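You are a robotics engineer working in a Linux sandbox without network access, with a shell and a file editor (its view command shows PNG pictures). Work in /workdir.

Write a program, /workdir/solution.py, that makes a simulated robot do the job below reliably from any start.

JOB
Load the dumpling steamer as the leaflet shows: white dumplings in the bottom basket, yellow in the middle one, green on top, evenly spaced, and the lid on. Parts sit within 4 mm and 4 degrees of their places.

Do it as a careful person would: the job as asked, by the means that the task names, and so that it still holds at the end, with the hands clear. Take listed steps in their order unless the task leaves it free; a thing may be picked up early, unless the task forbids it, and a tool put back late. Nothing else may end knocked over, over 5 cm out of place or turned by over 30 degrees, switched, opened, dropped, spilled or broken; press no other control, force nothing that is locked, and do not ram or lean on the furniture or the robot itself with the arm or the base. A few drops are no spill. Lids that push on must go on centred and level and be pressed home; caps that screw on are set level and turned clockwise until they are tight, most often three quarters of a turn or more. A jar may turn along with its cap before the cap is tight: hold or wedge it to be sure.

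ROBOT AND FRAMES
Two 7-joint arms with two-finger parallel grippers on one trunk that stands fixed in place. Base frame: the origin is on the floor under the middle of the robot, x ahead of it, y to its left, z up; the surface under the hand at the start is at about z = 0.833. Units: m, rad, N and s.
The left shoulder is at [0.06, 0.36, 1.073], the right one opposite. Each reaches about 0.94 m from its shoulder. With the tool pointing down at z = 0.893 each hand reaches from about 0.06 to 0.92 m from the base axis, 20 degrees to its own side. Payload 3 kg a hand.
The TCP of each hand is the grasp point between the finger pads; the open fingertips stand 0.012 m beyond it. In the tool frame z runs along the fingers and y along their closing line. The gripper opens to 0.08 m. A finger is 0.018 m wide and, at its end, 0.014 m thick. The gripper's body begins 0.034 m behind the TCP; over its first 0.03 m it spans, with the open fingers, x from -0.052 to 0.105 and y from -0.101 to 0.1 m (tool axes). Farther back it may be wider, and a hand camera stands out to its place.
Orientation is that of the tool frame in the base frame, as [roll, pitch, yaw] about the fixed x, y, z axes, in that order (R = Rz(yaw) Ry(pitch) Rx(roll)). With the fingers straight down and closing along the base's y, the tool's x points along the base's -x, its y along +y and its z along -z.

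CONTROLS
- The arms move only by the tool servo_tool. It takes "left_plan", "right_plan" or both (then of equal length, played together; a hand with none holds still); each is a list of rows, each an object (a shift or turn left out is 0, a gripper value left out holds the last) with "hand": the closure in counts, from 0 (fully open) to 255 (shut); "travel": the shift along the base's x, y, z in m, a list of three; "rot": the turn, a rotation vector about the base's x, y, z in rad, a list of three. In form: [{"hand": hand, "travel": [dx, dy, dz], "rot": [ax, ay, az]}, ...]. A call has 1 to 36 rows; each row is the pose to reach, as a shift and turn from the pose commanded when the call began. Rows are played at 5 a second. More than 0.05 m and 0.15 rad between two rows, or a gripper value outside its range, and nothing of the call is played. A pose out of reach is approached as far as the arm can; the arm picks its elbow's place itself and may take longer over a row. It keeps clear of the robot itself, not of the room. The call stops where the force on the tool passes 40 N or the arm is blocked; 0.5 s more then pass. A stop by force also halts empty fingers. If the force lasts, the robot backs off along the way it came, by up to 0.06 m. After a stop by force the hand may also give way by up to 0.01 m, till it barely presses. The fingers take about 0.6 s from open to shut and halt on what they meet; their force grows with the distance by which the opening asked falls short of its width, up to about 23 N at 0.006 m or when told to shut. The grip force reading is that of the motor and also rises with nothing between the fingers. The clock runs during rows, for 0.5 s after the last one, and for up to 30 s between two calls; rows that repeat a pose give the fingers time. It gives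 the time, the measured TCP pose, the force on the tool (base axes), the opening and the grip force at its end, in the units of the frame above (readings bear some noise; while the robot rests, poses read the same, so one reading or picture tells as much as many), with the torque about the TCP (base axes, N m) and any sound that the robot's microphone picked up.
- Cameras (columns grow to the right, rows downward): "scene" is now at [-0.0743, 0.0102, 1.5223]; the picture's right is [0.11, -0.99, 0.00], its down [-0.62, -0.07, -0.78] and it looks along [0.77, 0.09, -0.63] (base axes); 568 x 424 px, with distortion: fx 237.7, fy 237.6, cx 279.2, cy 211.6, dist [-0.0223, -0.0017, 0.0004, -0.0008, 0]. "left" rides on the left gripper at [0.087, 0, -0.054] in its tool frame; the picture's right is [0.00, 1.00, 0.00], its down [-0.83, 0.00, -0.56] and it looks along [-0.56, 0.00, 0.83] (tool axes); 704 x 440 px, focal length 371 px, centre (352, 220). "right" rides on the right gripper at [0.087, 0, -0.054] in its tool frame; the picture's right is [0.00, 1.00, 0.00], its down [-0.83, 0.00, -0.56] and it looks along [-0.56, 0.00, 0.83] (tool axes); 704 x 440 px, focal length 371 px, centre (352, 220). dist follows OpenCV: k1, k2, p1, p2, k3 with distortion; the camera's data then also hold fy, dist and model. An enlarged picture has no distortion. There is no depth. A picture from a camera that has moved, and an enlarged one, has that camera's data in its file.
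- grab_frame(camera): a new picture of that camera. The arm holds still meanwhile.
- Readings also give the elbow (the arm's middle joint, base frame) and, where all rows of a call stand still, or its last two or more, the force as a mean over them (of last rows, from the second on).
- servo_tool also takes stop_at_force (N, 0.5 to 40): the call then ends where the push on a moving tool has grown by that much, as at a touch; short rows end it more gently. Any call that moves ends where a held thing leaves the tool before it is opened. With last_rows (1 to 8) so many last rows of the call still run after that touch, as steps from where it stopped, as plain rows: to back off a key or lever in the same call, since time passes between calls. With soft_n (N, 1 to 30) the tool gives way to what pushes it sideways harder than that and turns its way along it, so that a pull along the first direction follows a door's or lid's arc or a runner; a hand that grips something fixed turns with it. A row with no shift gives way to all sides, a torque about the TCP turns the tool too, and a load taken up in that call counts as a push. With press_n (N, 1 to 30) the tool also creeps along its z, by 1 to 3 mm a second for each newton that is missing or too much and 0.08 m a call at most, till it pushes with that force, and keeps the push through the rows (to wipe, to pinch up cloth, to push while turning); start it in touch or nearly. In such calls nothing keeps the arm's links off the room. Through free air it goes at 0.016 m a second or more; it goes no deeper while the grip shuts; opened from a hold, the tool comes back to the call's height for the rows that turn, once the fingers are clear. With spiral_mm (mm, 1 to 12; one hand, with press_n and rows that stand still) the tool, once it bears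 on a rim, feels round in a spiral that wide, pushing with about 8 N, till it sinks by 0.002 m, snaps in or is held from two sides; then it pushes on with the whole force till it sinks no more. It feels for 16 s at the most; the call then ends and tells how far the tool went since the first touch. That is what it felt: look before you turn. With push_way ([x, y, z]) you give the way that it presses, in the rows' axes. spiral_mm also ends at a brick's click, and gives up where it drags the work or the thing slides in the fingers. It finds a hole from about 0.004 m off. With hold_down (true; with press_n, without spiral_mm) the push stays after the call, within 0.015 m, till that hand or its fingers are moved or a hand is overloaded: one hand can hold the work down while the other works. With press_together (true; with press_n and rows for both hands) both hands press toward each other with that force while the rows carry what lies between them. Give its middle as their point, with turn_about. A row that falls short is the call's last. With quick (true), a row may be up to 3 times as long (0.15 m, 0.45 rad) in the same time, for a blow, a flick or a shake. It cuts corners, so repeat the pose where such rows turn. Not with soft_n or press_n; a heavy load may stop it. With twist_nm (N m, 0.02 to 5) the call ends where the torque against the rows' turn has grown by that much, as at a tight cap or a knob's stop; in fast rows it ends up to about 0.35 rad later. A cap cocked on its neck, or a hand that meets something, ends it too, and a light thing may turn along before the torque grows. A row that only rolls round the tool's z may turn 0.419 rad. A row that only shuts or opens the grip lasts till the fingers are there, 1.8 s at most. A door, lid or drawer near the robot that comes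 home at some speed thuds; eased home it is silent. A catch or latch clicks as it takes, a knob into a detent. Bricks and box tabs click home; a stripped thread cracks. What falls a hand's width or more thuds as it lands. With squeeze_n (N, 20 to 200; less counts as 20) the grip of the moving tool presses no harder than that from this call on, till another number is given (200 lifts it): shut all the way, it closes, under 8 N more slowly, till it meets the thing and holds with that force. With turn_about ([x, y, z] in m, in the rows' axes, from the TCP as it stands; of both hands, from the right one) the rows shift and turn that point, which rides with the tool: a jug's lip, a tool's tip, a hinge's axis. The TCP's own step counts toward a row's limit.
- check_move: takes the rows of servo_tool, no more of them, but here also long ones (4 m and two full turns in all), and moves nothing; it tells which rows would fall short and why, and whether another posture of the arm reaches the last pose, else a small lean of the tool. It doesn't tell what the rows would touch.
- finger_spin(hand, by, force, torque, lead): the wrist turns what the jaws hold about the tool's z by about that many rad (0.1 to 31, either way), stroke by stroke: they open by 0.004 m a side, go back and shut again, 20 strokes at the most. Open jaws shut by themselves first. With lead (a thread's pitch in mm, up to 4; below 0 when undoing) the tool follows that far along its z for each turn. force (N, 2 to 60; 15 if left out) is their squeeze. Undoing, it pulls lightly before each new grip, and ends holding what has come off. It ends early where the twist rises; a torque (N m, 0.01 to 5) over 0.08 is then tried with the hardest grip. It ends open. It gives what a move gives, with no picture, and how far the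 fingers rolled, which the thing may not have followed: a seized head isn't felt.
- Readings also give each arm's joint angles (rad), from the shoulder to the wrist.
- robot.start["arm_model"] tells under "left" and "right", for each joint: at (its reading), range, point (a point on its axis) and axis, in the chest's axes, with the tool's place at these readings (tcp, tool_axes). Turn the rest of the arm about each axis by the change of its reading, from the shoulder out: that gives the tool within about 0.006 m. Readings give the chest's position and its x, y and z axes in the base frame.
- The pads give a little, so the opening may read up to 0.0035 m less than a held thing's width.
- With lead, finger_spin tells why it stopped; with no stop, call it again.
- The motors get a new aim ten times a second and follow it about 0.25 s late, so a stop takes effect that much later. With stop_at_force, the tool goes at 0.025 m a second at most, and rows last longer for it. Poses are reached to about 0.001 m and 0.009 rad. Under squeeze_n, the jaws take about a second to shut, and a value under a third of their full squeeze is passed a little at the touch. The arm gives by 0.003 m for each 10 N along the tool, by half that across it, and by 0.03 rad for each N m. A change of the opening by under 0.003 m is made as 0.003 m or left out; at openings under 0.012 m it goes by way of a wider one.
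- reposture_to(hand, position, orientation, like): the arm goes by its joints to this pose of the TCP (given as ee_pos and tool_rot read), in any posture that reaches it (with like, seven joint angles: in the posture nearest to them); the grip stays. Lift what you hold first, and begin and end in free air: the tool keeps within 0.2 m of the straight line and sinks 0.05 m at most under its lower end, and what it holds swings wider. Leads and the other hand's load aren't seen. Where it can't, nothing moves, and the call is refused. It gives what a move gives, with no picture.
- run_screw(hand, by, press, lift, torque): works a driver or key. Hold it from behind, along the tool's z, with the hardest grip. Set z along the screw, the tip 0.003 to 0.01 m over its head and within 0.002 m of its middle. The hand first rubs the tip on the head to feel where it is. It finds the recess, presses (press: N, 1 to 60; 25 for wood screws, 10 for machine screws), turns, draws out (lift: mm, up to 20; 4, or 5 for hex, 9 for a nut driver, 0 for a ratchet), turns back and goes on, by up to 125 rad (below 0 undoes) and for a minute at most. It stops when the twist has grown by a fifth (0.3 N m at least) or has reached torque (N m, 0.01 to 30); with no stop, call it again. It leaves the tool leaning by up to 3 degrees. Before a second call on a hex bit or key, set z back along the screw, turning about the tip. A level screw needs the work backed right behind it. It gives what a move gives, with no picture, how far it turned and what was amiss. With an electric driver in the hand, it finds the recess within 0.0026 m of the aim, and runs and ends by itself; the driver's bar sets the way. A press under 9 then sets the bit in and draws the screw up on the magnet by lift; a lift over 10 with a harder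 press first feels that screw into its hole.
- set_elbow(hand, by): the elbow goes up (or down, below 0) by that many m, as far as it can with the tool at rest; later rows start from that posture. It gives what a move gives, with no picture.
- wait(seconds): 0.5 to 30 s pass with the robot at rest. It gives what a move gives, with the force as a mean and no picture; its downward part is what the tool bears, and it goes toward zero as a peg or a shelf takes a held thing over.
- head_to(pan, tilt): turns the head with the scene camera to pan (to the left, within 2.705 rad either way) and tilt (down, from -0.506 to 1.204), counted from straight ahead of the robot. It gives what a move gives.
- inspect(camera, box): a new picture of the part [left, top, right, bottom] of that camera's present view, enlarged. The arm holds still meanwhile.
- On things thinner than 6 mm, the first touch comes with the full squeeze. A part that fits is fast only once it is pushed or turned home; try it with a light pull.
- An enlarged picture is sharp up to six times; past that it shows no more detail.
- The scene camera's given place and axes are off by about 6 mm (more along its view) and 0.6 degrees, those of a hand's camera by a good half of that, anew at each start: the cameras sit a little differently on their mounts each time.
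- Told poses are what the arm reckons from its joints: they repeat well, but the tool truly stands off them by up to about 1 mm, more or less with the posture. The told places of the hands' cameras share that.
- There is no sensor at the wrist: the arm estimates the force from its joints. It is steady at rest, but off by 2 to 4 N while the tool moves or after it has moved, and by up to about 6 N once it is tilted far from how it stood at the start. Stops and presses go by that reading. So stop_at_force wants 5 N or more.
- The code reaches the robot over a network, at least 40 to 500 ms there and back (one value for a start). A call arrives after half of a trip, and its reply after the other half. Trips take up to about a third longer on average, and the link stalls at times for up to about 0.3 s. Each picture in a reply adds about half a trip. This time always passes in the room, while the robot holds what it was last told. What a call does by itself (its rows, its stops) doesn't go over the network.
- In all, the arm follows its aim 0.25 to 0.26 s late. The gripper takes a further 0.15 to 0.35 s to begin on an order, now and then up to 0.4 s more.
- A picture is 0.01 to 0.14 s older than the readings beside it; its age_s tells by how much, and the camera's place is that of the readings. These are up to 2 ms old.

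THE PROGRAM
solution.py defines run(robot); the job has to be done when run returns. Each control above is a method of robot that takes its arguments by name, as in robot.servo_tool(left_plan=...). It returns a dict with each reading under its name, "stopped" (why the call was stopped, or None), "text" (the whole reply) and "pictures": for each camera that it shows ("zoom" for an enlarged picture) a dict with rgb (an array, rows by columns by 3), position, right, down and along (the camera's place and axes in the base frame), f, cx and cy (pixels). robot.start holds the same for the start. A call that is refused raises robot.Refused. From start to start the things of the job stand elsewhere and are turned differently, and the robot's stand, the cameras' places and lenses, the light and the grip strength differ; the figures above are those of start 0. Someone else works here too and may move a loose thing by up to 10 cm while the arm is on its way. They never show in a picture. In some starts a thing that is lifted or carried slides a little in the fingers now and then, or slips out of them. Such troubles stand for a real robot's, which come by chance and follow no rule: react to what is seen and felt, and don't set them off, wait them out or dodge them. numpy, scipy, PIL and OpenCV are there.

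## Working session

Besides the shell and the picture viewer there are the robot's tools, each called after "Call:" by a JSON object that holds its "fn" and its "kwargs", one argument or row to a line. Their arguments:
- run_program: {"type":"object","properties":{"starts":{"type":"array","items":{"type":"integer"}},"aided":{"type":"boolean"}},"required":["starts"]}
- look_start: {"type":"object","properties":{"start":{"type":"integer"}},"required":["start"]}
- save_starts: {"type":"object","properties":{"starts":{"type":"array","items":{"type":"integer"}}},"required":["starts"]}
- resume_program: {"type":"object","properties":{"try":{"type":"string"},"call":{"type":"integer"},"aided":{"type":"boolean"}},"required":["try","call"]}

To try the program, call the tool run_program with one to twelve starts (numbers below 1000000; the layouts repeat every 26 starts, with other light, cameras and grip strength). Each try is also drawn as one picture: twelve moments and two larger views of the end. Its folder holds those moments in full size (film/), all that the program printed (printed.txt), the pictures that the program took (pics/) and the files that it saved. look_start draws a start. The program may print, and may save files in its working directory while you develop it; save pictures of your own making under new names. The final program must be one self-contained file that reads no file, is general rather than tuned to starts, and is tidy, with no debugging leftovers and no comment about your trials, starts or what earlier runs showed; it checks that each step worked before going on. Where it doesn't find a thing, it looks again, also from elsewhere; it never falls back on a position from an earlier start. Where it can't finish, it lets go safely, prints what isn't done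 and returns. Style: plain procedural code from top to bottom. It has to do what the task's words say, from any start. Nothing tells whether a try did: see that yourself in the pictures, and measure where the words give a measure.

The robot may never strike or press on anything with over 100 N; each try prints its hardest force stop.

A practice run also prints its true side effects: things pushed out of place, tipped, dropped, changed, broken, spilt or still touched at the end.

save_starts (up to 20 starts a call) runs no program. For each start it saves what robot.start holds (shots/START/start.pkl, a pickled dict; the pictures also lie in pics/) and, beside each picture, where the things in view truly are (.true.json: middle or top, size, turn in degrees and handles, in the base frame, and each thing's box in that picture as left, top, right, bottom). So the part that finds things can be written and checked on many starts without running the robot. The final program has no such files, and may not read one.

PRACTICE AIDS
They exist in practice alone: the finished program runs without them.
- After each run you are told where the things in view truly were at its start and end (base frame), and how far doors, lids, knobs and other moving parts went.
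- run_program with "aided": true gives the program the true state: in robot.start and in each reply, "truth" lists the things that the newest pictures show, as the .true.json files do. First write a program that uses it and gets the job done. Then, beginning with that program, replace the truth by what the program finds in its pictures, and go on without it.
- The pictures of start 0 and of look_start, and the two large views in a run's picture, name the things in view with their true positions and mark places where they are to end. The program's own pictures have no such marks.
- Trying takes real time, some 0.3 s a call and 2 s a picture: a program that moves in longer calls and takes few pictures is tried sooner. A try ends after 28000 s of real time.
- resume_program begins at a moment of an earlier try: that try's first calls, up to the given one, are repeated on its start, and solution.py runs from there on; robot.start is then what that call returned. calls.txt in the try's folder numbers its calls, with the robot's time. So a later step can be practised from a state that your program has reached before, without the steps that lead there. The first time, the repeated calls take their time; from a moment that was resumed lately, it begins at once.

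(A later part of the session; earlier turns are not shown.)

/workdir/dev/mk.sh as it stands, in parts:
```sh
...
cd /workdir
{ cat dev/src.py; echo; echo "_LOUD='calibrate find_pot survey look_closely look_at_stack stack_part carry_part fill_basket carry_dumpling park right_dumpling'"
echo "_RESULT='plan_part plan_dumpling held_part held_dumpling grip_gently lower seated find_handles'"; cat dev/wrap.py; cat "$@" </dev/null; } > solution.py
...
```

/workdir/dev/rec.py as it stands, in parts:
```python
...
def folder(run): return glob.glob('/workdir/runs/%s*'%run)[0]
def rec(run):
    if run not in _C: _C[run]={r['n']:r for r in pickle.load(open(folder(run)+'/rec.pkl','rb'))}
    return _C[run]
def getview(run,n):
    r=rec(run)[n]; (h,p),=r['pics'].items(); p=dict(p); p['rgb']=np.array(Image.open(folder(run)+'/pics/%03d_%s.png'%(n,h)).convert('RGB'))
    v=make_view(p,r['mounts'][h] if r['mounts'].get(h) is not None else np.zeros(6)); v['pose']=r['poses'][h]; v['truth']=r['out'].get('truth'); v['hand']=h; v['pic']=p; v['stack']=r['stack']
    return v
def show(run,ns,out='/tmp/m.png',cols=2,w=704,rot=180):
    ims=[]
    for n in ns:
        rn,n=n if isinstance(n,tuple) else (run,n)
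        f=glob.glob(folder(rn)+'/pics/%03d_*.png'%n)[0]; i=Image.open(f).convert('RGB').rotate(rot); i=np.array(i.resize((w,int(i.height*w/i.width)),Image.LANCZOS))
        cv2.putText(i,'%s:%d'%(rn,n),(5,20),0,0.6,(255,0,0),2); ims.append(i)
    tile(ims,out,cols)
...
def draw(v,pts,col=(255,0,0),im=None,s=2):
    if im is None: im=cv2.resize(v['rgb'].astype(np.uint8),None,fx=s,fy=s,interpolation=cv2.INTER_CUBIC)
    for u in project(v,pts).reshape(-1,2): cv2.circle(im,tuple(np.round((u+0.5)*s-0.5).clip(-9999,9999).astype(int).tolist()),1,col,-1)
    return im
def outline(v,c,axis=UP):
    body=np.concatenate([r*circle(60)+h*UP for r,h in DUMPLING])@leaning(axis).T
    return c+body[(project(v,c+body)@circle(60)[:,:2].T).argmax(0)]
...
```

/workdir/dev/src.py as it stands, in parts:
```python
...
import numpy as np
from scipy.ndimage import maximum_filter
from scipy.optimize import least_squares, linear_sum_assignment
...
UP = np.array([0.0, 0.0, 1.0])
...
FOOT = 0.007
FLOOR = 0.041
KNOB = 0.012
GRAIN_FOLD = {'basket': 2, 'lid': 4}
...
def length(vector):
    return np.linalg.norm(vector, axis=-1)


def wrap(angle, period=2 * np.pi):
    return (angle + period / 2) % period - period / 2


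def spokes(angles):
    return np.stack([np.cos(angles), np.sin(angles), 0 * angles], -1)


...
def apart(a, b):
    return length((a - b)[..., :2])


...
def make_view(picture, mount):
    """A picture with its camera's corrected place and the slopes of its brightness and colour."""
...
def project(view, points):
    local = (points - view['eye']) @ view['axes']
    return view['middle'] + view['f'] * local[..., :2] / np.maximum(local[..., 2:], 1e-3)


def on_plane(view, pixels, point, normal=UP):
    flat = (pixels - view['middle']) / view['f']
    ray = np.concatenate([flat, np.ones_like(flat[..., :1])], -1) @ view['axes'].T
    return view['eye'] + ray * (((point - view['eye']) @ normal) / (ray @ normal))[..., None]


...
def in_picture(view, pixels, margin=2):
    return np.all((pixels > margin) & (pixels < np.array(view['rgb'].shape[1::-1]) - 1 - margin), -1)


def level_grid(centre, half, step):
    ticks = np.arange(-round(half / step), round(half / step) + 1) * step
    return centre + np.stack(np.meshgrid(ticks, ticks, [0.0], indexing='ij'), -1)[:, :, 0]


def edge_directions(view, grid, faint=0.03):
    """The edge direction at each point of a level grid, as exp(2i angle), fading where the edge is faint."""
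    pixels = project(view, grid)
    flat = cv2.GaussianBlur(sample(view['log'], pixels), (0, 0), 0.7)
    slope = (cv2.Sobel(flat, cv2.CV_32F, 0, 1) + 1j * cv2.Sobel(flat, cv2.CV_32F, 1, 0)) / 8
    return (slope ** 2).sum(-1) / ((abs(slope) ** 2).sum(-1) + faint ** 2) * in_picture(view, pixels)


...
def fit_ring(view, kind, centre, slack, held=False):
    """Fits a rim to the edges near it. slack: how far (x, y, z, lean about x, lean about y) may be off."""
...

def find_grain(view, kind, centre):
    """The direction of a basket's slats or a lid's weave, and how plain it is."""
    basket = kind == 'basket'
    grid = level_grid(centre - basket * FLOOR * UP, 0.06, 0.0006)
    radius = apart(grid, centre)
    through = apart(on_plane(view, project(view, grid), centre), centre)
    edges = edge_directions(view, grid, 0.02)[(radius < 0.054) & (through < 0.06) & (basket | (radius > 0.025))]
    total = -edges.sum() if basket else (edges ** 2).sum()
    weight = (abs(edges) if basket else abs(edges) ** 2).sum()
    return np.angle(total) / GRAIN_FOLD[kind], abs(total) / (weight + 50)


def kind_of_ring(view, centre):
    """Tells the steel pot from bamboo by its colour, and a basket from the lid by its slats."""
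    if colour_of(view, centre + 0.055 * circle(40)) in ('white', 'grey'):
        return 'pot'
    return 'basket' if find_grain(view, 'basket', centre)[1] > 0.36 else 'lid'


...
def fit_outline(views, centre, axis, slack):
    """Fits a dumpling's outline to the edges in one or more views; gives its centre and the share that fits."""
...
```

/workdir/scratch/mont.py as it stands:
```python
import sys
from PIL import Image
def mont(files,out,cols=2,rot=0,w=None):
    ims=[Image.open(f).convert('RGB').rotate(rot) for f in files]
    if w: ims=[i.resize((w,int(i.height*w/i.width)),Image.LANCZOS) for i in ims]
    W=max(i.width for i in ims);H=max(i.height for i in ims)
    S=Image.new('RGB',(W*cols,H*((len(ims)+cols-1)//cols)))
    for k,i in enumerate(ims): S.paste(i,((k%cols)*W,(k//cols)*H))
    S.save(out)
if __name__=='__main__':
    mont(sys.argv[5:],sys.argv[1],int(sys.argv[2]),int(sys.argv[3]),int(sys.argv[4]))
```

View /tmp/m.png

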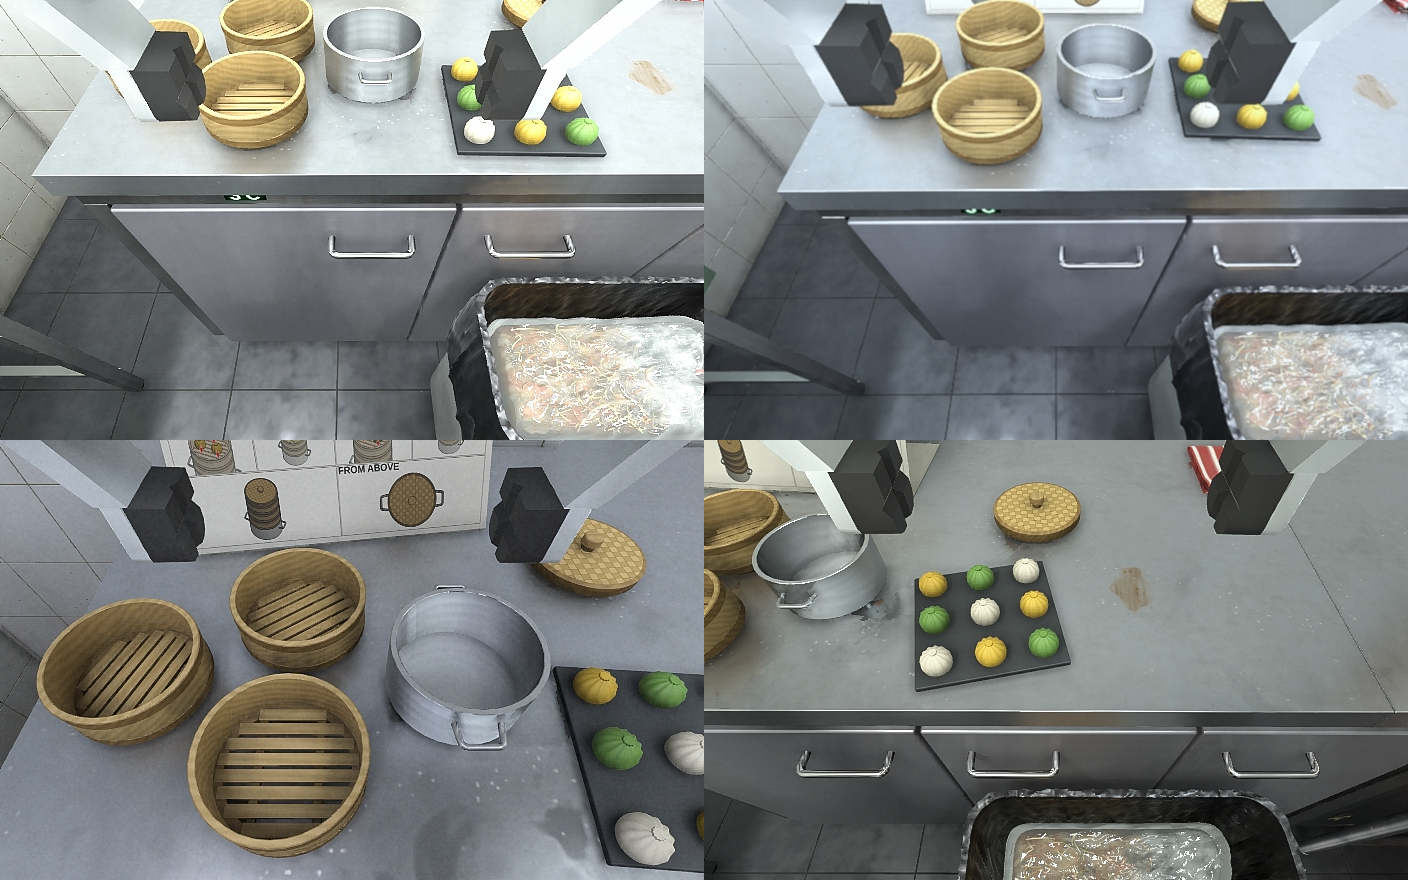

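```bash
cd /workdir && ls runs/015_start0/pics | grep png | tr '\n' ' '; grep grab runs/015_start0/calls.txt | awk '{print $1}' | tr '\n' ' '
```

```text
000_left.png 000_right.png 000_scene.png 001_left.png 002_right.png 008_left.png 012_left.png 015_left.png 019_left.png 023_right.png 027_left.png 031_left.png 033_left.png 039_left.png 050_left.png 057_left.png 061_left.png 065_left.png 067_left.png 072_left.png 082_left.png 091_left.png 097_right.png 103_left.png 107_left.png 118_left.png 126_left.png 131_left.png 134_left.png 141_left.png 148_left.png 155_left.png 158_left.png 164_left.png 171_left.png 177_left.png 181_left.png 185_left.png 188_left.png 193_left.png 196_left.png 200_left.png 203_left.png 208_left.png 211_left.png 215_left.png 219_left.png 223_left.png 226_left.png 230_left.png 233_left.png 238_left.png 241_left.png 245_left.png 248_left.png 253_left.png 256_left.png 261_left.png 269_left.png 273_right.png 278_left.png 283_left.png 294_left.png 301_left.png 1 2 7 10 13 16 19 22 25 27 31 40 45 48 51 53 57 65 73 77 81 85 94 101 105 108 113 120 125 128 133 140 145 148 152 155 159 162 166 169 173 176 180 183 187 190 194 197 201 204 208 211 215 218 223 230 234 238 243 253 260 
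```

```bash
cd /workdir && python - <<'E'
s=open('dev/rec.py').read()
s=s.replace("def getview","""def picfile(run,n):
    files=sorted([f for f in glob.glob(folder(run)+'/pics/*.png') if not f.split('/')[-1].startswith('000')],key=lambda f:int(f.split('/')[-1].split('_')[0]))
    ns=[k for k,r in rec(run).items() if r['pics']]
    return files[len(files)-len(ns)+ns.index(n)]
def getview""")
s=s.replace("Image.open(folder(run)+'/pics/%03d_%s.png'%(n,h))","Image.open(picfile(run,n))").replace("f=glob.glob(folder(rn)+'/pics/%03d_*.png'%n)[0]","f=picfile(rn,n)")
open('dev/rec.py','w').write(s)
E
python dev/rec.py 015 2 704 65 85 94 101 105 113
```

```text
(no output)
```

View /tmp/m.png

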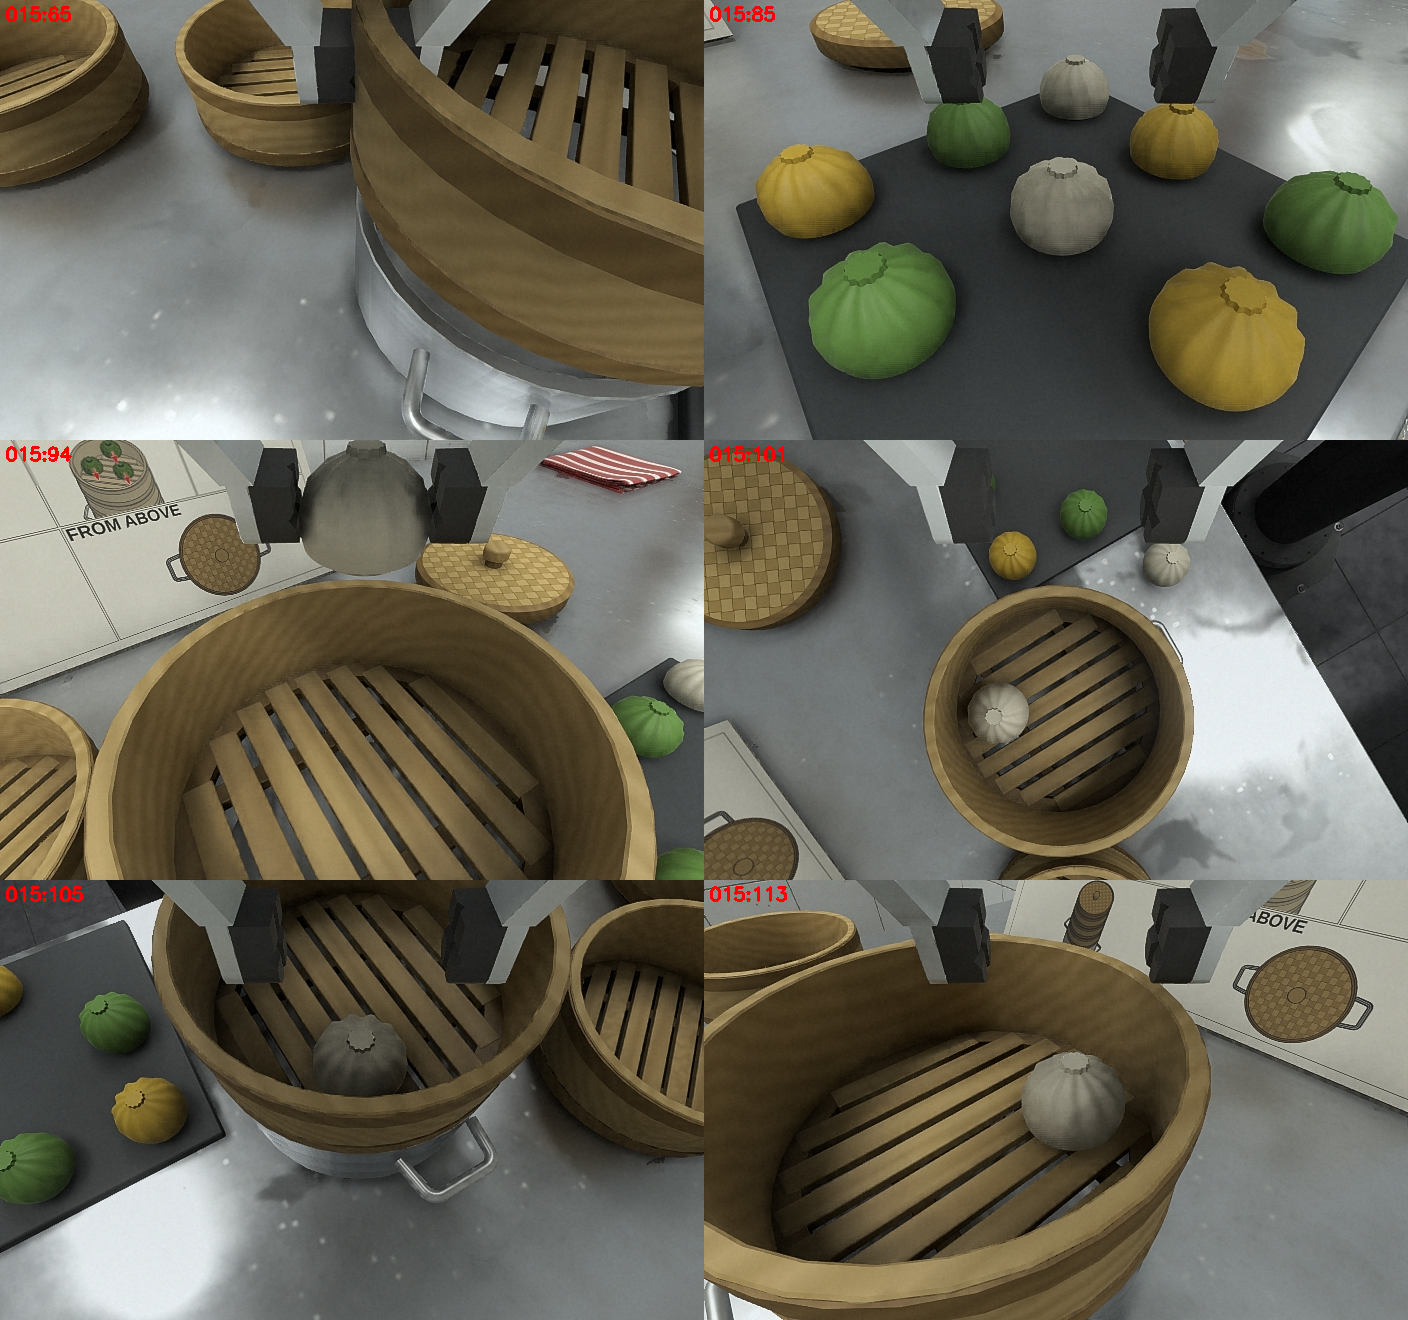

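```bash
cd /workdir && cat > dev/t17.py <<'E'
from rec import *
import sys
run=sys.argv[1]
R=rec(run)
for n,r in R.items():
    if r['pics'] and r['stack'] and r['stack'][-1] in('carry_dumpling','held_part') :
        v=getview(run,n); here,facing=v['pose']
        T=sorted([t for t in v['truth'] if ('dumpling' in t['name'] and 'board' not in t['name'])==(r['stack'][-1]=='carry_dumpling')],key=lambda t:length(np.array(t['centre'])-here))
        if not T: continue
        t=T[0]; c=np.array(t['centre'])-0.005*UP
        if length(c-here)<0.03:
            print(n,t['name'],t['centre'],t['tilt'],t['foot_top_z'],'true in tool',facing.T@(c-here)*1e3)
            for sl in ([0.0015,0.0015,0.003],[0.01,0.01,0.01]):
                f=fit_outline([v],here+facing@[0,0,0.009],UP,sl); print('    fit',facing.T@(f[0]-here)*1e3,f[1], 'world err',(f[0]-c)*1e3)
            im=draw(v,outline(v,f[0])); Image.fromarray(im[::-1,::-1][:500,300:1100]).save('/tmp/h%d.png'%n)
E
python dev/t17.py 015;  cut -c1-220 runs/015_start0/log.txt | grep -n "" | tail -75 | cut -c1-200
```

```text
94 white dumpling [0.79, 0.047, 0.998] 0 [0.984, 1.012] true in tool [-2.4487  0.2154 11.2932]
    fit [-1.5683 -1.8193 11.1483] 0.6 world err [-1.7869 -1.32   -0.0304]
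    fit [-4.4548 -1.5558 12.6363] 0.7333333333333333 world err [ 1.0509 -2.6458 -0.9276]
253 white dumpling [0.76, 0.1, 1.0] 0 [0.986, 1.014] true in tool [ 1.4449 -0.7809  7.1633]
    fit [ 1.4858 -0.0138  9.744 ] 0.4166666666666667 world err [ 0.7617  0.393  -2.5526]
    fit [ 8.4054 -1.0776  6.3849] 0.6166666666666667 world err [-0.3172  6.7896  1.7154]
414:220  375.9         . servo left 26 [0.7577 0.0647 1.073 ] -48/0 open 43.9 ff 0.1 F [ 1.3 -0.8 -1. ]   
415:221  379.9         . servo left 16 [0.7795 0.0502 1.0729] 50/11 open 43.9 ff 0.1 F [ 0.3 -0.8 -0.9]   
416:222  381.3         . servo left 3 [0.7918 0.0449 0.9789] 50/11 open 43.9 ff 0.0 F [ 1.3 -1.2  0.1]   
417:223  381.3     . grab_frame {'camera': 'left'}
418:224  383.0       . servo left 2 [0.7919 0.0451 0.9648] 50/11 open 43.5 ff 0.2 F [-2.2  1.5 13.4]   
419:225  384.3         . servo left 8 [0.7927 0.0448 0.9649] 50/11 open 44.1 ff 0.9 F [ 1.9 -1.8  1. ] STOP stopped in row 2 (left hand): the force on the tool changed   
420:225  384.3     < lower 0.0378 cpu 0.0
421:226  385.3     . servo left 1 [0.7919 0.045  0.9655] 50/11 open 44.1 ff 0.7 F [ 2.3 -1.7  4. ]   
422:227  387.3       . servo left 6 [0.7918 0.0454 1.0139] 50/11 open 43.9 ff 0.0 F [ 0.1 -0.7 -1.2]   
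423:227  387.3   < carry_dumpling False cpu 0.2
424:227  387.3   > look_at_stack  left
425:228  388.5         . servo left 2 [0.7825 0.0498 1.0554] 50/11 open 43.9 ff 0.0 F [ 1.3 -1.3 -0.1]   
426:229  391.3         . servo left 9 [0.7726 0.1394 1.0556] 80/-34 open 43.9 ff 0.1 F [ 1.9  0.2 -2.2]   
427:230  391.3     . grab_frame {'camera': 'left'}
428:230  391.3   < look_at_stack view cpu 0.5
429:230  391.3         = <basket [0.7604 0.0649 0.952 ] lean 0.2 sup 1.00 grain -0.5> [err [-1.6  1.9  0. ] yaw 1.0 tilt 0] 
430:230  391.3         = <white [0.7932 0.0469 0.919 ] lean 0.0 sup 0.73 crown 0.60> [err [-0.8  2.9  3. ] yaw -41.0 tilt 0] off 3.1
431:230  391.3   > survey  white 2
432:230  391.3       > park  left
433:231  393.5             . servo left 3 [0.7723 0.1396 1.1702] 80/-34 open 43.9 ff 0.1 F [-0.6 -1.4 -0.1]   
434:232  397.1             . servo left 14 [0.4799 0.47   1.1697] -0/-0 open 43.9 ff 0.1 F [ 1.  -2.1 -0.7]   
435:232  397.1       < park None cpu 0.0
436:233  400.5         . servo right 9 [ 0.5992 -0.1378  1.1706] -0/-0 open 80.0 ff 0.1 F [-0.8  1.1 -0.9]   
437:234  400.5     . grab_frame {'camera': 'right'}
438:234  400.5   < survey True cpu 2.0
439:234  400.5         = yel(0.600,-0.122) yel(0.667,-0.188) whi(0.734,-0.188) gre(0.601,-0.188) yel(0.733,-0.055) gre(0.667,-0.055) gre(0.735,-0.121) whi(0.626,0.013) lid(0.909,-0.175) bas(0.840,0.23
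440:234  400.5   < plan_dumpling PLAN left <white [0.6261 0.013  0.8382] lean 0.0 sup 0.77> [err [ 1.1  2.  -3.8] yaw 100.0 tilt 0] pick -115/-11 put -90/-11 depth 0.0105 merit -0.0038 target [0.7607 
441:234  400.5   > look_closely  left <white [0.6261 0.013  0.8382] lean 0.0 sup 0.77> [err [ 1.1  2.  -3.8] yaw 100.0 tilt 0]
442:234  400.5       > park  right
443:235  407.2             . servo right 9 [ 0.4805 -0.4683  1.1698] -0/-0 open 80.0 ff 0.0 F [-0.8  0.9 -1.1]   
444:235  407.2       < park None cpu 0.0
445:236  411.4         . servo left 17 [ 0.6182 -0.0323  1.1704] -100/-17 open 43.9 ff 0.1 F [ 0.8 -0.8 -0.2]   
446:237  413.6         . servo left 7 [ 0.6178 -0.0337  0.9202] -100/-17 open 43.9 ff 0.0 F [1.4 0.2 1.1]   
447:238  413.6     . grab_frame {'camera': 'left'}
448:238  413.6   < look_closely <white [0.6221 0.0116 0.8407] lean 0.0 sup 0.97 crown 0.61> [err [-2.9  0.6 -1.3] yaw 100.0 tilt 0] cpu 0.5
449:238  413.6   < plan_dumpling PLAN left <white [0.6221 0.0116 0.8407] lean 0.0 sup 0.97 crown 0.61> [err [-2.9  0.6 -1.3] yaw 100.0 tilt 0] pick -115/-8 put -90/-8 depth 0.0075 merit -0.0033 target
450:238  413.6   > carry_dumpling  PLAN left <white [0.6221 0.0116 0.8407] lean 0.0 sup 0.97 crown 0.61> [err [-2.9  0.6 -1.3] yaw 100.0 tilt 0] pick -115/-8 put -90/-8 depth 0.0075 merit -0.0033 targ
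451:239  416.7     . servo left 1 [ 0.6181 -0.0334  0.9194] -100/-17 open 46.7 ff 0.0 F [ 1.7 -0.3  1.1]   
452:240  417.7         . servo left 1 [ 0.6179 -0.0331  0.9335] -100/-17 open 46.7 ff 0.0 F [ 0.4 -0.6 -2.5]   
453:241  419.1         . servo left 3 [0.6215 0.0102 0.9349] -115/-8 open 46.7 ff 0.0 F [-1.3 -1.3  0.5]   
454:242  420.2         . servo left 1 [0.6221 0.0106 0.8982] -115/-8 open 46.7 ff 0.1 F [ 1.2 -1.2  0.8]   
455:243  420.2     . grab_frame {'camera': 'left'}
456:244  422.1       . servo left 2 [0.6218 0.0116 0.8783] -115/-8 open 46.7 ff 0.0 F [-0.2 -1.2  1.4]   
457:245  424.0         . servo left 6 [0.6212 0.0105 0.8488] -115/-8 open 46.7 ff 0.1 F [-0.4 -0.1  0.1]   
458:245  424.0     < lower 0.0005 cpu 0.0
459:246  425.4       . servo left 1 [0.6212 0.0105 0.8488] -115/-8 open 36.9 ff 0.3 F [-0.6  0.  -0.1]   
460:247  426.6       . servo left 1 [0.6212 0.0105 0.8488] -115/-8 open 34.8 ff 2.1 F [-0.4 -0.1 -0.2]   
461:248  427.9       . wait left 0 [0.6212 0.0105 0.8488] -115/-8 open 34.6 ff 1.5 F [-0.8 -0.2 -0.1]   
462:248  427.9     < grip_gently True cpu 0.0
463:249  428.8       . servo left 5 [0.6211 0.0108 0.8552] -115/-8 open 34.6 ff 1.8 F [ 0.5 -1.6 -1.2] STOP stopped in row 1 (left hand): the held thing left the tool;   
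464:250  430.4       . servo left 4 [0.6203 0.0105 0.8941] -115/-8 open 34.6 ff 1.4 F [ 1.4 -0.3 -1.7]   
465:251  432.4         . servo left 6 [0.6207 0.0102 1.0025] -115/-8 open 34.6 ff 1.9 F [-0.1 -0.7 -2.8]   
466:252  435.1         . servo left 9 [0.7608 0.0976 1.0019] -90/-8 open 34.6 ff 1.4 F [ 0.4 -1.   0.3]   
467:253  435.1     . grab_frame {'camera': 'left'}
468:253  435.1     < held_dumpling [-0.0025 -0.0032  0.0109] cpu 0.0
469:254  437.3       . servo left 4 [0.7624 0.0972 0.971 ] -90/-8 open 34.6 ff 1.2 F [1.7 0.2 1.4]   
470:255  439.7         . servo left 8 [0.7626 0.098  0.9321] -90/-8 open 34.6 ff 1.5 F [ 0.9 -1.2  1. ]   
471:255  439.7     < lower 0.0009 cpu 0.0
472:256  440.9     . servo left 1 [0.7628 0.0982 0.9318] -90/-8 open 40.7 ff 0.1 F [ 0.9 -1.   1.2]   
473:257  442.9       . servo left 6 [0.7625 0.0979 0.9816] -90/-8 open 40.7 ff 0.1 F [ 0.3 -0.9  0. ]   
474:257  442.9   < carry_dumpling True cpu 0.4
475:257  442.9   > look_at_stack  left
476:258  444.1         . servo left 2 [0.7628 0.0985 1.0552] -90/-8 open 40.7 ff 0.1 F [ 2.1 -1.6 -1.1]   
477:259  446.3         . servo left 7 [ 0.7228 -0.0006  1.0562] -120/-35 open 40.7 ff 0.0 F [ 0.9  0.7 -2.1]   
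478:260  446.3     . grab_frame {'camera': 'left'}
479:260  446.3   < look_at_stack view cpu 0.6
480:260  446.3         = <basket [0.7586 0.0645 0.952 ] lean 0.2 sup 1.00 grain -0.5> [err [-3.4  1.5  0. ] yaw 1.0 tilt 0] 
481:260  446.3         = <white [0.7599 0.1012 0.9188] lean 0.0 sup 0.88 crown 0.61> [err [-3.1  0.2  2.8] yaw 125.0 tilt 0] off 3.2
482:260  446.3         = <white [0.7913 0.0458 0.919 ] lean 0.0 sup 0.77 crown 0.58> [err [-2.7  1.8  3. ] yaw -41.0 tilt 0] off 3.2
483:260  446.3 < fill_basket False cpu 21.9
484:260  446.3       TRUTH [('bamboo ba', [0.762, 0.063, 0.924], 1.0, 0), ('white dum', [0.763, 0.101, 0.921], 125.0, 0), ('white dum', [0.794, 0.044, 0.921], -41.0, 0), ('steamer p', [0.76, 0.065, 0.
485:260  446.3 > park  left
486:261  448.7       . servo left 3 [0.7109 0.0061 1.1685] -120/-34 open 40.7 ff 0.0 F [ 3.1  0.  -0.1]   
487:262  453.5       . servo left 20 [0.4805 0.4693 1.1713] 0/-0 open 40.7 ff 0.0 F [ 0.1 -3.2 -0.4]   
488:262  453.5 < park None cpu 0.0
```

```bash
cd /workdir && python scratch/mont.py /tmp/m.png 2 0 800 /tmp/h94.png /tmp/h253.png
```

```text
(no output)
```

View /tmp/m.png

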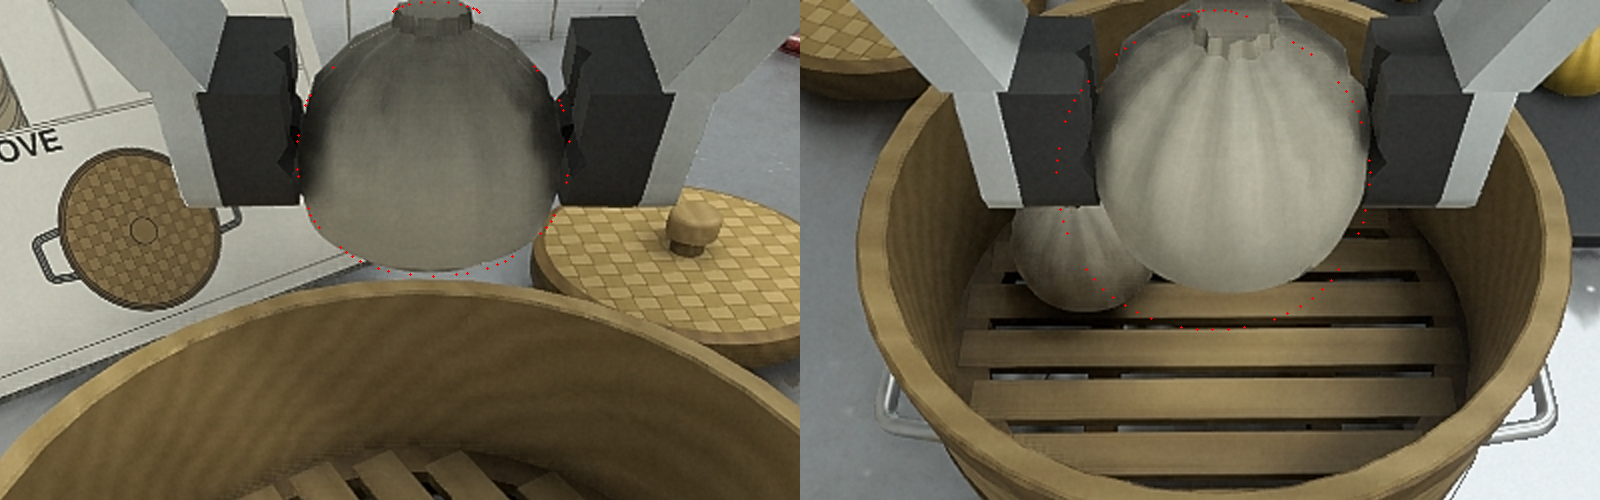

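```bash
cd /workdir && export OMP_NUM_THREADS=1 OPENBLAS_NUM_THREADS=1 && python - <<'E'
s=open('dev/src.py').read()
a=s.index('def find_grain'); b=s.index('def kind_of_ring')
s=s[:a]+'''def find_grain(view, kind, centre):
    """The direction of a basket's slats or a lid's weave, and how plain it is."""
    basket = kind == 'basket'
    grid = level_grid(centre - basket * FLOOR * UP, 0.06, 0.0006)
    radius = apart(grid, centre)
    through = apart(on_plane(view, project(view, grid), centre), centre)
    seen = (radius < 0.054) & (through < 0.06) & (basket | (radius > 0.025))
    edges = edge_directions(view, grid, 0.02)[seen]
    votes = -edges if basket else edges ** 2
    angles = np.angle(votes.sum()) / GRAIN_FOLD[kind] + np.linspace(-0.1, 0.1, 51)
    weights = (-edges * np.exp(-2j * angles[25])).real
    rows = ((grid[seen] - centre) @ spokes(angles + np.pi / 2).T / 0.0002 + 300).astype(int)
    sharpness = [np.sum(gaussian_filter1d(np.bincount(row, weights - weights.sum() / (len(weights) + 1), 600), 2.5) ** 2)
                 for row in rows.T]
    return angles[np.argmax(sharpness)], abs(votes.sum()) / (abs(votes).sum() + 50)


'''+s[b:]
s=s.replace("import maximum_filter","import gaussian_filter1d, maximum_filter").replace("FLOOR = 0.041","FLOOR = 0.045")
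open('dev/src.py','w').write(s)
E
cat > dev/t18.py <<'E'
from rec import *
V=pickle.load(open('/workdir/dev/views.pkl','rb'))
VV=[(make_view(p,m),p['truth'],p['id']) for p,m in V if p['id'][0]=='R']
for n,r in rec('015').items():
    if r['pics'] and n>2 and n<130: v=getview('015',n); VV.append((v,v['truth'],n))
E={'basket':[],'lid':[]}
for v,T,i in VV:
    for t in T:
        for k in E:
            if k in t['name']:
                c=np.r_[t['centre'][:2],t['foot_top_z'][1]-(0.017 if k=='lid' else 0)]
                if length(c-v['eye'])<0.32 and in_picture(v,project(v,c),60):
                    ring=fit_ring(v,k,c,[0.02,0.02,0.005,1e-4,1e-4])
                    if ring['support']<0.4: continue
                    g,pl=find_grain(v,k,ring['centre']); e=np.degrees(wrap(g-np.radians(t['yaw']),2*np.pi/GRAIN_FOLD[k])); E[k].append(e)
                    if not isinstance(i,str) or abs(e)>1: print(i,k,'sup %.2f plain %.2f err %.1f'%(ring['support'],pl,e),(ring['centre']-c)*1e3)
for k in E: print(k,len(E[k]),np.mean(E[k]),np.std(E[k]))
E
python dev/t18.py
```

```text
25 basket sup 0.63 plain 0.69 err -0.6 [-0.6145  0.519  -2.1849]
27 basket sup 1.00 plain 0.74 err -0.2 [-1.7521  0.2265 -0.6831]
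27 basket sup 0.83 plain 0.79 err -0.7 [-1.9602  0.4596 -1.1798]
31 basket sup 0.74 plain 0.71 err -0.2 [-3.0268  0.1903 -0.2318]
51 basket sup 0.64 plain 0.70 err -0.5 [-0.5902  0.3104 -1.7534]
53 basket sup 1.00 plain 0.73 err 0.2 [-1.1964  0.3331 -0.5691]
53 basket sup 0.99 plain 0.80 err -0.7 [-1.781   0.4031 -1.4005]
57 basket sup 0.72 plain 0.72 err 0.3 [-1.813  -0.2852 -0.8592]
57 basket sup 0.70 plain 0.74 err 0.1 [-0.2768 -1.2418 -2.0165]
73 basket sup 1.00 plain 0.68 err -0.6 [-1.0228  1.5087 -0.9002]
94 basket sup 0.69 plain 0.78 err -0.6 [-1.042  -0.4812 -0.1817]
101 basket sup 1.00 plain 0.53 err -0.5 [-2.6897  0.9356 -1.0465]
108 basket sup 0.99 plain 0.51 err -0.4 [-1.5426  1.8656 -0.5436]
113 basket sup 0.55 plain 0.52 err -1.0 [ 0.4482  1.7509 -0.5879]
120 basket sup 1.00 plain 0.55 err -0.0 [-0.9877  1.8394 -0.6102]
128 basket sup 0.96 plain 0.53 err -0.1 [-1.3992  2.3239 -0.6062]
basket 49 -0.03605982860022505 0.3474200515836485
lid 7 -0.09942444547164282 0.19669675091750505
```

```bash
cd /workdir && cat > dev/t19.py <<'E'
from rec import *
R=rec(sys.argv[1]); cmd={}; rows=[]
for n,r in R.items():
    if r['name']!='servo_tool': continue
    h='left' if 'left_plan' in r['kw'] else 'right'; last=r['kw'][h+'_plan'][-1]; p0=r['poses'][h][0]; p1=np.array(r['out'][h+'_ee_pos'])
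    tr=np.array(last.get('travel',[0,0,0]))
    if h not in cmd or cmd[h] is None: cmd[h]=p0.copy()
    e0=p0-cmd[h]; cmd[h]=cmd[h]+tr; e1=p1-cmd[h]
    if r['out']['stopped'] or abs(np.array(r['out'][h+'_wrist_force'])).max()>4: cmd[h]=None; continue
    if 'travel' in last: rows.append(np.r_[n,e0*1e3,e1*1e3,(p1-p0-tr)*1e3,length(tr),'stop_at_force' in r['kw']])
rows=np.array(rows); np.set_printoptions(precision=2)
print(rows[:45]); print('vs command',rows[:,4:7].std(0),'vs aim',rows[:,7:10].std(0), 'corr',[np.corrcoef(rows[:,1+i],rows[:,4+i])[0,1] for i in range(3)])
print(R[96]['out']['text'])
E
python dev/t19.py 015
```

```text
[[ 3.    0.    0.    0.    0.2   0.5   0.1   0.2   0.5   0.1   0.05  0.  ]
 [ 4.    0.2   0.5   0.1  -0.1  -0.2   0.2  -0.3  -0.7   0.1   0.22  0.  ]
 [ 5.    0.    0.    0.   -0.2  -0.3   0.2  -0.2  -0.3   0.2   0.03  0.  ]
 [ 6.   -0.2  -0.3   0.2   0.   -0.3   0.3   0.2   0.    0.1   0.06  0.  ]
 [ 8.    0.   -0.3   0.3  -1.08 -0.15  0.4  -1.08  0.15  0.1   0.18  0.  ]
 [ 9.   -1.08 -0.15  0.4   0.04 -0.21  0.23  1.12 -0.05 -0.17  0.05  0.  ]
 [11.    0.04 -0.21  0.23 -0.26 -0.31  0.17 -0.3  -0.1  -0.07  0.06  0.  ]
 [12.   -0.26 -0.31  0.17  0.66  0.49 -0.5   0.92  0.8  -0.67  0.03  0.  ]
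 [14.    0.66  0.49 -0.5  -0.14 -0.78 -0.1  -0.8  -1.26  0.4   0.21  0.  ]
 [15.   -0.14 -0.78 -0.1  -0.44 -0.34  0.3  -0.3   0.44  0.4   0.    0.  ]
 [17.   -0.44 -0.34  0.3  -0.84 -0.14  0.3  -0.4   0.2   0.    0.24  0.  ]
 [18.    0.1   0.2  -0.4   0.4  -0.46  0.1   0.3  -0.66  0.5   0.36  0.  ]
 [20.    0.4  -0.46  0.1   0.1   1.14  0.3  -0.3   1.6   0.2   0.36  0.  ]
 [21.   -0.14 -0.44  0.5  -0.14 -0.4   0.3   0.    0.04 -0.2   0.24  0.  ]
 [23.   -0.14 -0.4   0.3  -0.12  0.33  0.7   0.02  0.74  0.4   0.23  0.  ]
 [24.   -0.12  0.33  0.7  -0.17 -0.2   0.01 -0.05 -0.53 -0.69  0.14  0.  ]
 [26.   -0.17 -0.2   0.01 -0.81  0.19  0.72 -0.65  0.39  0.72  0.18  0.  ]
 [29.   -0.51 -0.11  0.42 -0.51 -0.19  0.32  0.   -0.08 -0.1   0.11  0.  ]
 [30.   -0.51 -0.19  0.32 -0.11 -0.07  0.01  0.4   0.12 -0.31  0.08  0.  ]
 [32.   -0.11 -0.07  0.01 -0.15 -0.53  0.7  -0.04 -0.46  0.69  0.03  0.  ]
 [33.   -0.15 -0.53  0.7  -0.38  0.2   0.19 -0.24  0.74 -0.51  0.04  1.  ]
 [35.   -0.28  0.    0.49 -0.38  0.    0.69 -0.1   0.    0.2   0.02  0.  ]
 [37.    0.    0.    0.    0.2  -0.2   0.4   0.2  -0.2   0.4   0.02  0.  ]
 [38.    0.2  -0.2   0.4   0.05  0.82  0.1  -0.15  1.02 -0.3   0.29  0.  ]
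 [39.    0.05  0.82  0.1   0.41  0.03  0.6   0.35 -0.78  0.5   0.01  0.  ]
 [42.    0.21 -0.27  0.2   0.11  0.33  0.2  -0.1   0.6   0.    0.05  0.  ]
 [43.    0.11  0.33  0.2  -0.19  0.13 -0.22 -0.3  -0.2  -0.42  0.04  0.  ]
 [44.   -0.19  0.13 -0.22  0.03 -0.71  0.35  0.22 -0.84  0.58  0.14  0.  ]
 [46.    0.03 -0.71  0.35  0.83  0.69  0.25  0.8   1.4  -0.1   0.11  0.  ]
 [47.    0.83  0.69  0.25  0.23  0.42 -0.55 -0.6  -0.27 -0.8   0.21  0.  ]
 [49.    0.23  0.42 -0.55  0.24  0.37  0.65  0.01 -0.06  1.2   0.23  0.  ]
 [50.    0.24  0.37  0.65  0.5   0.33  0.06  0.26 -0.04 -0.59  0.14  0.  ]
 [52.    0.5   0.33  0.06  0.4   0.65 -0.55 -0.1   0.32 -0.61  0.18  0.  ]
 [55.    0.4  -0.35 -0.55  0.25 -0.36 -0.55 -0.14 -0.01  0.    0.04  0.  ]
 [56.    0.25 -0.36 -0.55  0.51  0.23  0.2   0.26  0.59  0.75  0.08  0.  ]
 [58.    0.51  0.23  0.2  -0.01  0.36 -0.45 -0.52  0.13 -0.65  0.04  0.  ]
 [59.   -0.01  0.36 -0.45  0.16  0.39  0.2   0.18  0.03  0.65  0.03  1.  ]
 [61.    0.36  0.49  0.2   0.06  0.39  0.   -0.3  -0.1  -0.2   0.02  0.  ]
 [62.    0.06  0.39  0.    0.56  0.49  0.5   0.5   0.1   0.5   0.08  0.  ]
 [63.    0.56  0.49  0.5   0.6  -0.41 -0.1   0.03 -0.9  -0.6   0.14  0.  ]
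 [64.    0.6  -0.41 -0.1   0.23  0.59  0.   -0.37  1.    0.1   0.01  0.  ]
 [66.    0.23  0.59  0.    0.23 -0.06 -0.52 -0.   -0.65 -0.52  0.01  0.  ]
 [70.   -0.1   0.    0.   -1.2  -0.3  -4.6  -1.1  -0.3  -4.6   0.05  0.  ]
 [71.   -1.2  -0.3  -4.6  -1.1   0.   -5.22  0.1   0.3  -0.62  0.07  0.  ]
 [72.   -1.1   0.   -5.22 -0.92 -0.62 -5.15  0.18 -0.62  0.08  0.05  0.  ]]
vs command [0.47 0.56 1.27] vs aim [0.4  0.62 0.69] corr [np.float64(0.643586390299433), np.float64(0.32659482175740906), np.float64(0.8438257652009019)]
time_s: 177.9
left_ee_pos: [0.7855, 0.047, 0.9319]
left_tool_rot: [-3.141, 0.195, 2.611]
left_wrist_force: [1.3, -0.5, 0.9]
left_ft_torque: [0.2, 0.23, 0.09]
left_opening: 0.0348
left_finger_force: 1.3
left_joint angles: [0.312, 0.824, 0.131, 1.248, -0.091, 0.883, -0.087]
left_elbow: [0.33, 0.261, 1.2279]
right_ee_pos: [0.4806, -0.4687, 1.1698]
right_tool_rot: [3.14, 0.0, 3.14]
right_wrist_force: [-0.5, 1.7, -1.1]
right_ft_torque: [-0.16, 0.01, -0.01]
right_opening: 0.08
right_finger_force: 0.0
right_joint angles: [-0.082, -0.401, -0.147, 2.227, -0.058, 1.312, -0.199]
right_elbow: [0.011, -0.368, 1.396]
left joints allow a turn about the tool's z of: [3.84, -2.443]
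chest position: [0.0, -0.0, 1.0729]
chest axes: [[1.0, 0.0, 0.0], [0.0, 1.0, 0.0], [0.0, 0.0, 1.0]]
head pan, tilt: [0.113, 0.679]
```

```bash
cd /workdir && cp dev/src.py dev/src_v1.py && grep -n "^def \|^# ---" dev/src.py | tr '\n' ';' | cut -c1-3500; grep -n "FLOOR = " dev/src.py
```

```text
56:# ---------------------------------------------------------------- geometry;58:def turn(vector):;63:def length(vector):;67:def wrap(angle, period=2 * np.pi):;71:def spokes(angles):;75:def circle(count):;79:def leaning(axis):;86:def tool(yaw, tilt=0.0):;91:def apart(a, b):;95:# ---------------------------------------------------------------- pictures;97:def make_view(picture, mount):;114:def project(view, points):;119:def on_plane(view, pixels, point, normal=UP):;125:def sample(image, pixels):;130:def in_picture(view, pixels, margin=2):;134:def level_grid(centre, half, step):;139:def edge_directions(view, grid, faint=0.03):;147:def edge_strength(view, points, tangents):;155:def peaks(grid, score, least, spacing):;160:def colour_of(view, points):;171:def find_mount(picture, position, rotation, opening):;195:# ---------------------------------------------------------------- pot, baskets, lid and board in a picture;197:def fit_ring(view, kind, centre, slack, held=False):;232:def find_grain(view, kind, centre):;249:def kind_of_ring(view, centre):;256:def distinct(rings):;262:def find_rings(view, kind, centre, half, lean=1e-4):;279:def find_handles(view, pot):;294:def find_board(view, near):;313:# ---------------------------------------------------------------- dumplings in a picture;315:def fit_outline(views, centre, axis, slack):;342:def find_crown(view, middle):;362:def measure_dumpling(view, dumpling, height_slack=0.006):;373:def colour_of_dumpling(view, centre):;377:def find_dumplings(view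, centre, half, height_slack=0.006, least=0.5):;402:# ---------------------------------------------------------------- reach and clearance;404:def pose(job, hand):;409:def wrist(hand, position, rotation):;417:def bearing(hand, position):;421:def wrist_turn(hand, position, rotation):;427:def reach_to_spare(hand, position, rotation):;432:def pull_in(hand, position, rotation):;440:def hand_points(opening):;455:def obstacles(job, skip):;474:def inside_board(job, points):;482:def clearance(job, hand, positions, rotations, opening, target=None):;509:def merit(job, hand, positions, rotations, opening, target, room):;524:# ---------------------------------------------------------------- moving;526:def leg(hand, start, end, step):;537:def move(job, hand, position, rotation, step=0.03, **options):;552:def travel(job, hand, position, rotation):;567:def park(job, hand):;573:def lower(job, hand, position, rotation):;584:def lift(job, hand, height):;589:def set_opening(job, hand, width):;594:# ---------------------------------------------------------------- looking;596:def look(job, hand):;600:def calibrate(job, hand):;611:def look_at(job, hand, thing, distance, attempt=0):;627:def behind_stack(job, view, point):;634:def notice(job, view, kinds):;653:def loose(job, kind):;657:def nearest(things, point, within):;662:def survey(job, kind, wanted):;680:def look_closely(job, hand, thing):;697:def look_at_stack(job, hand, kind=None):;723:def find_pot(job):;744:# ---------------------------------------------------------------- baskets and lid;746:def part_grips(part):;757:def seat_of(job, kind):;763:def plan_part(job, parts):;786:def held_part(job, hand, kind, grip):;798:def let_go(job, hand, width):;804:def carry_part(job, plan):;844:def seated(job):;851:def stack_part(job, kind):;877:# ----------------------------------------------------------------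 dumplings;879:def dumpling_grips(job, hand, dumpling, opening):;892:def best_carry(picks, puts):;899:def places(job):;90
32:FLOOR = 0.045
```

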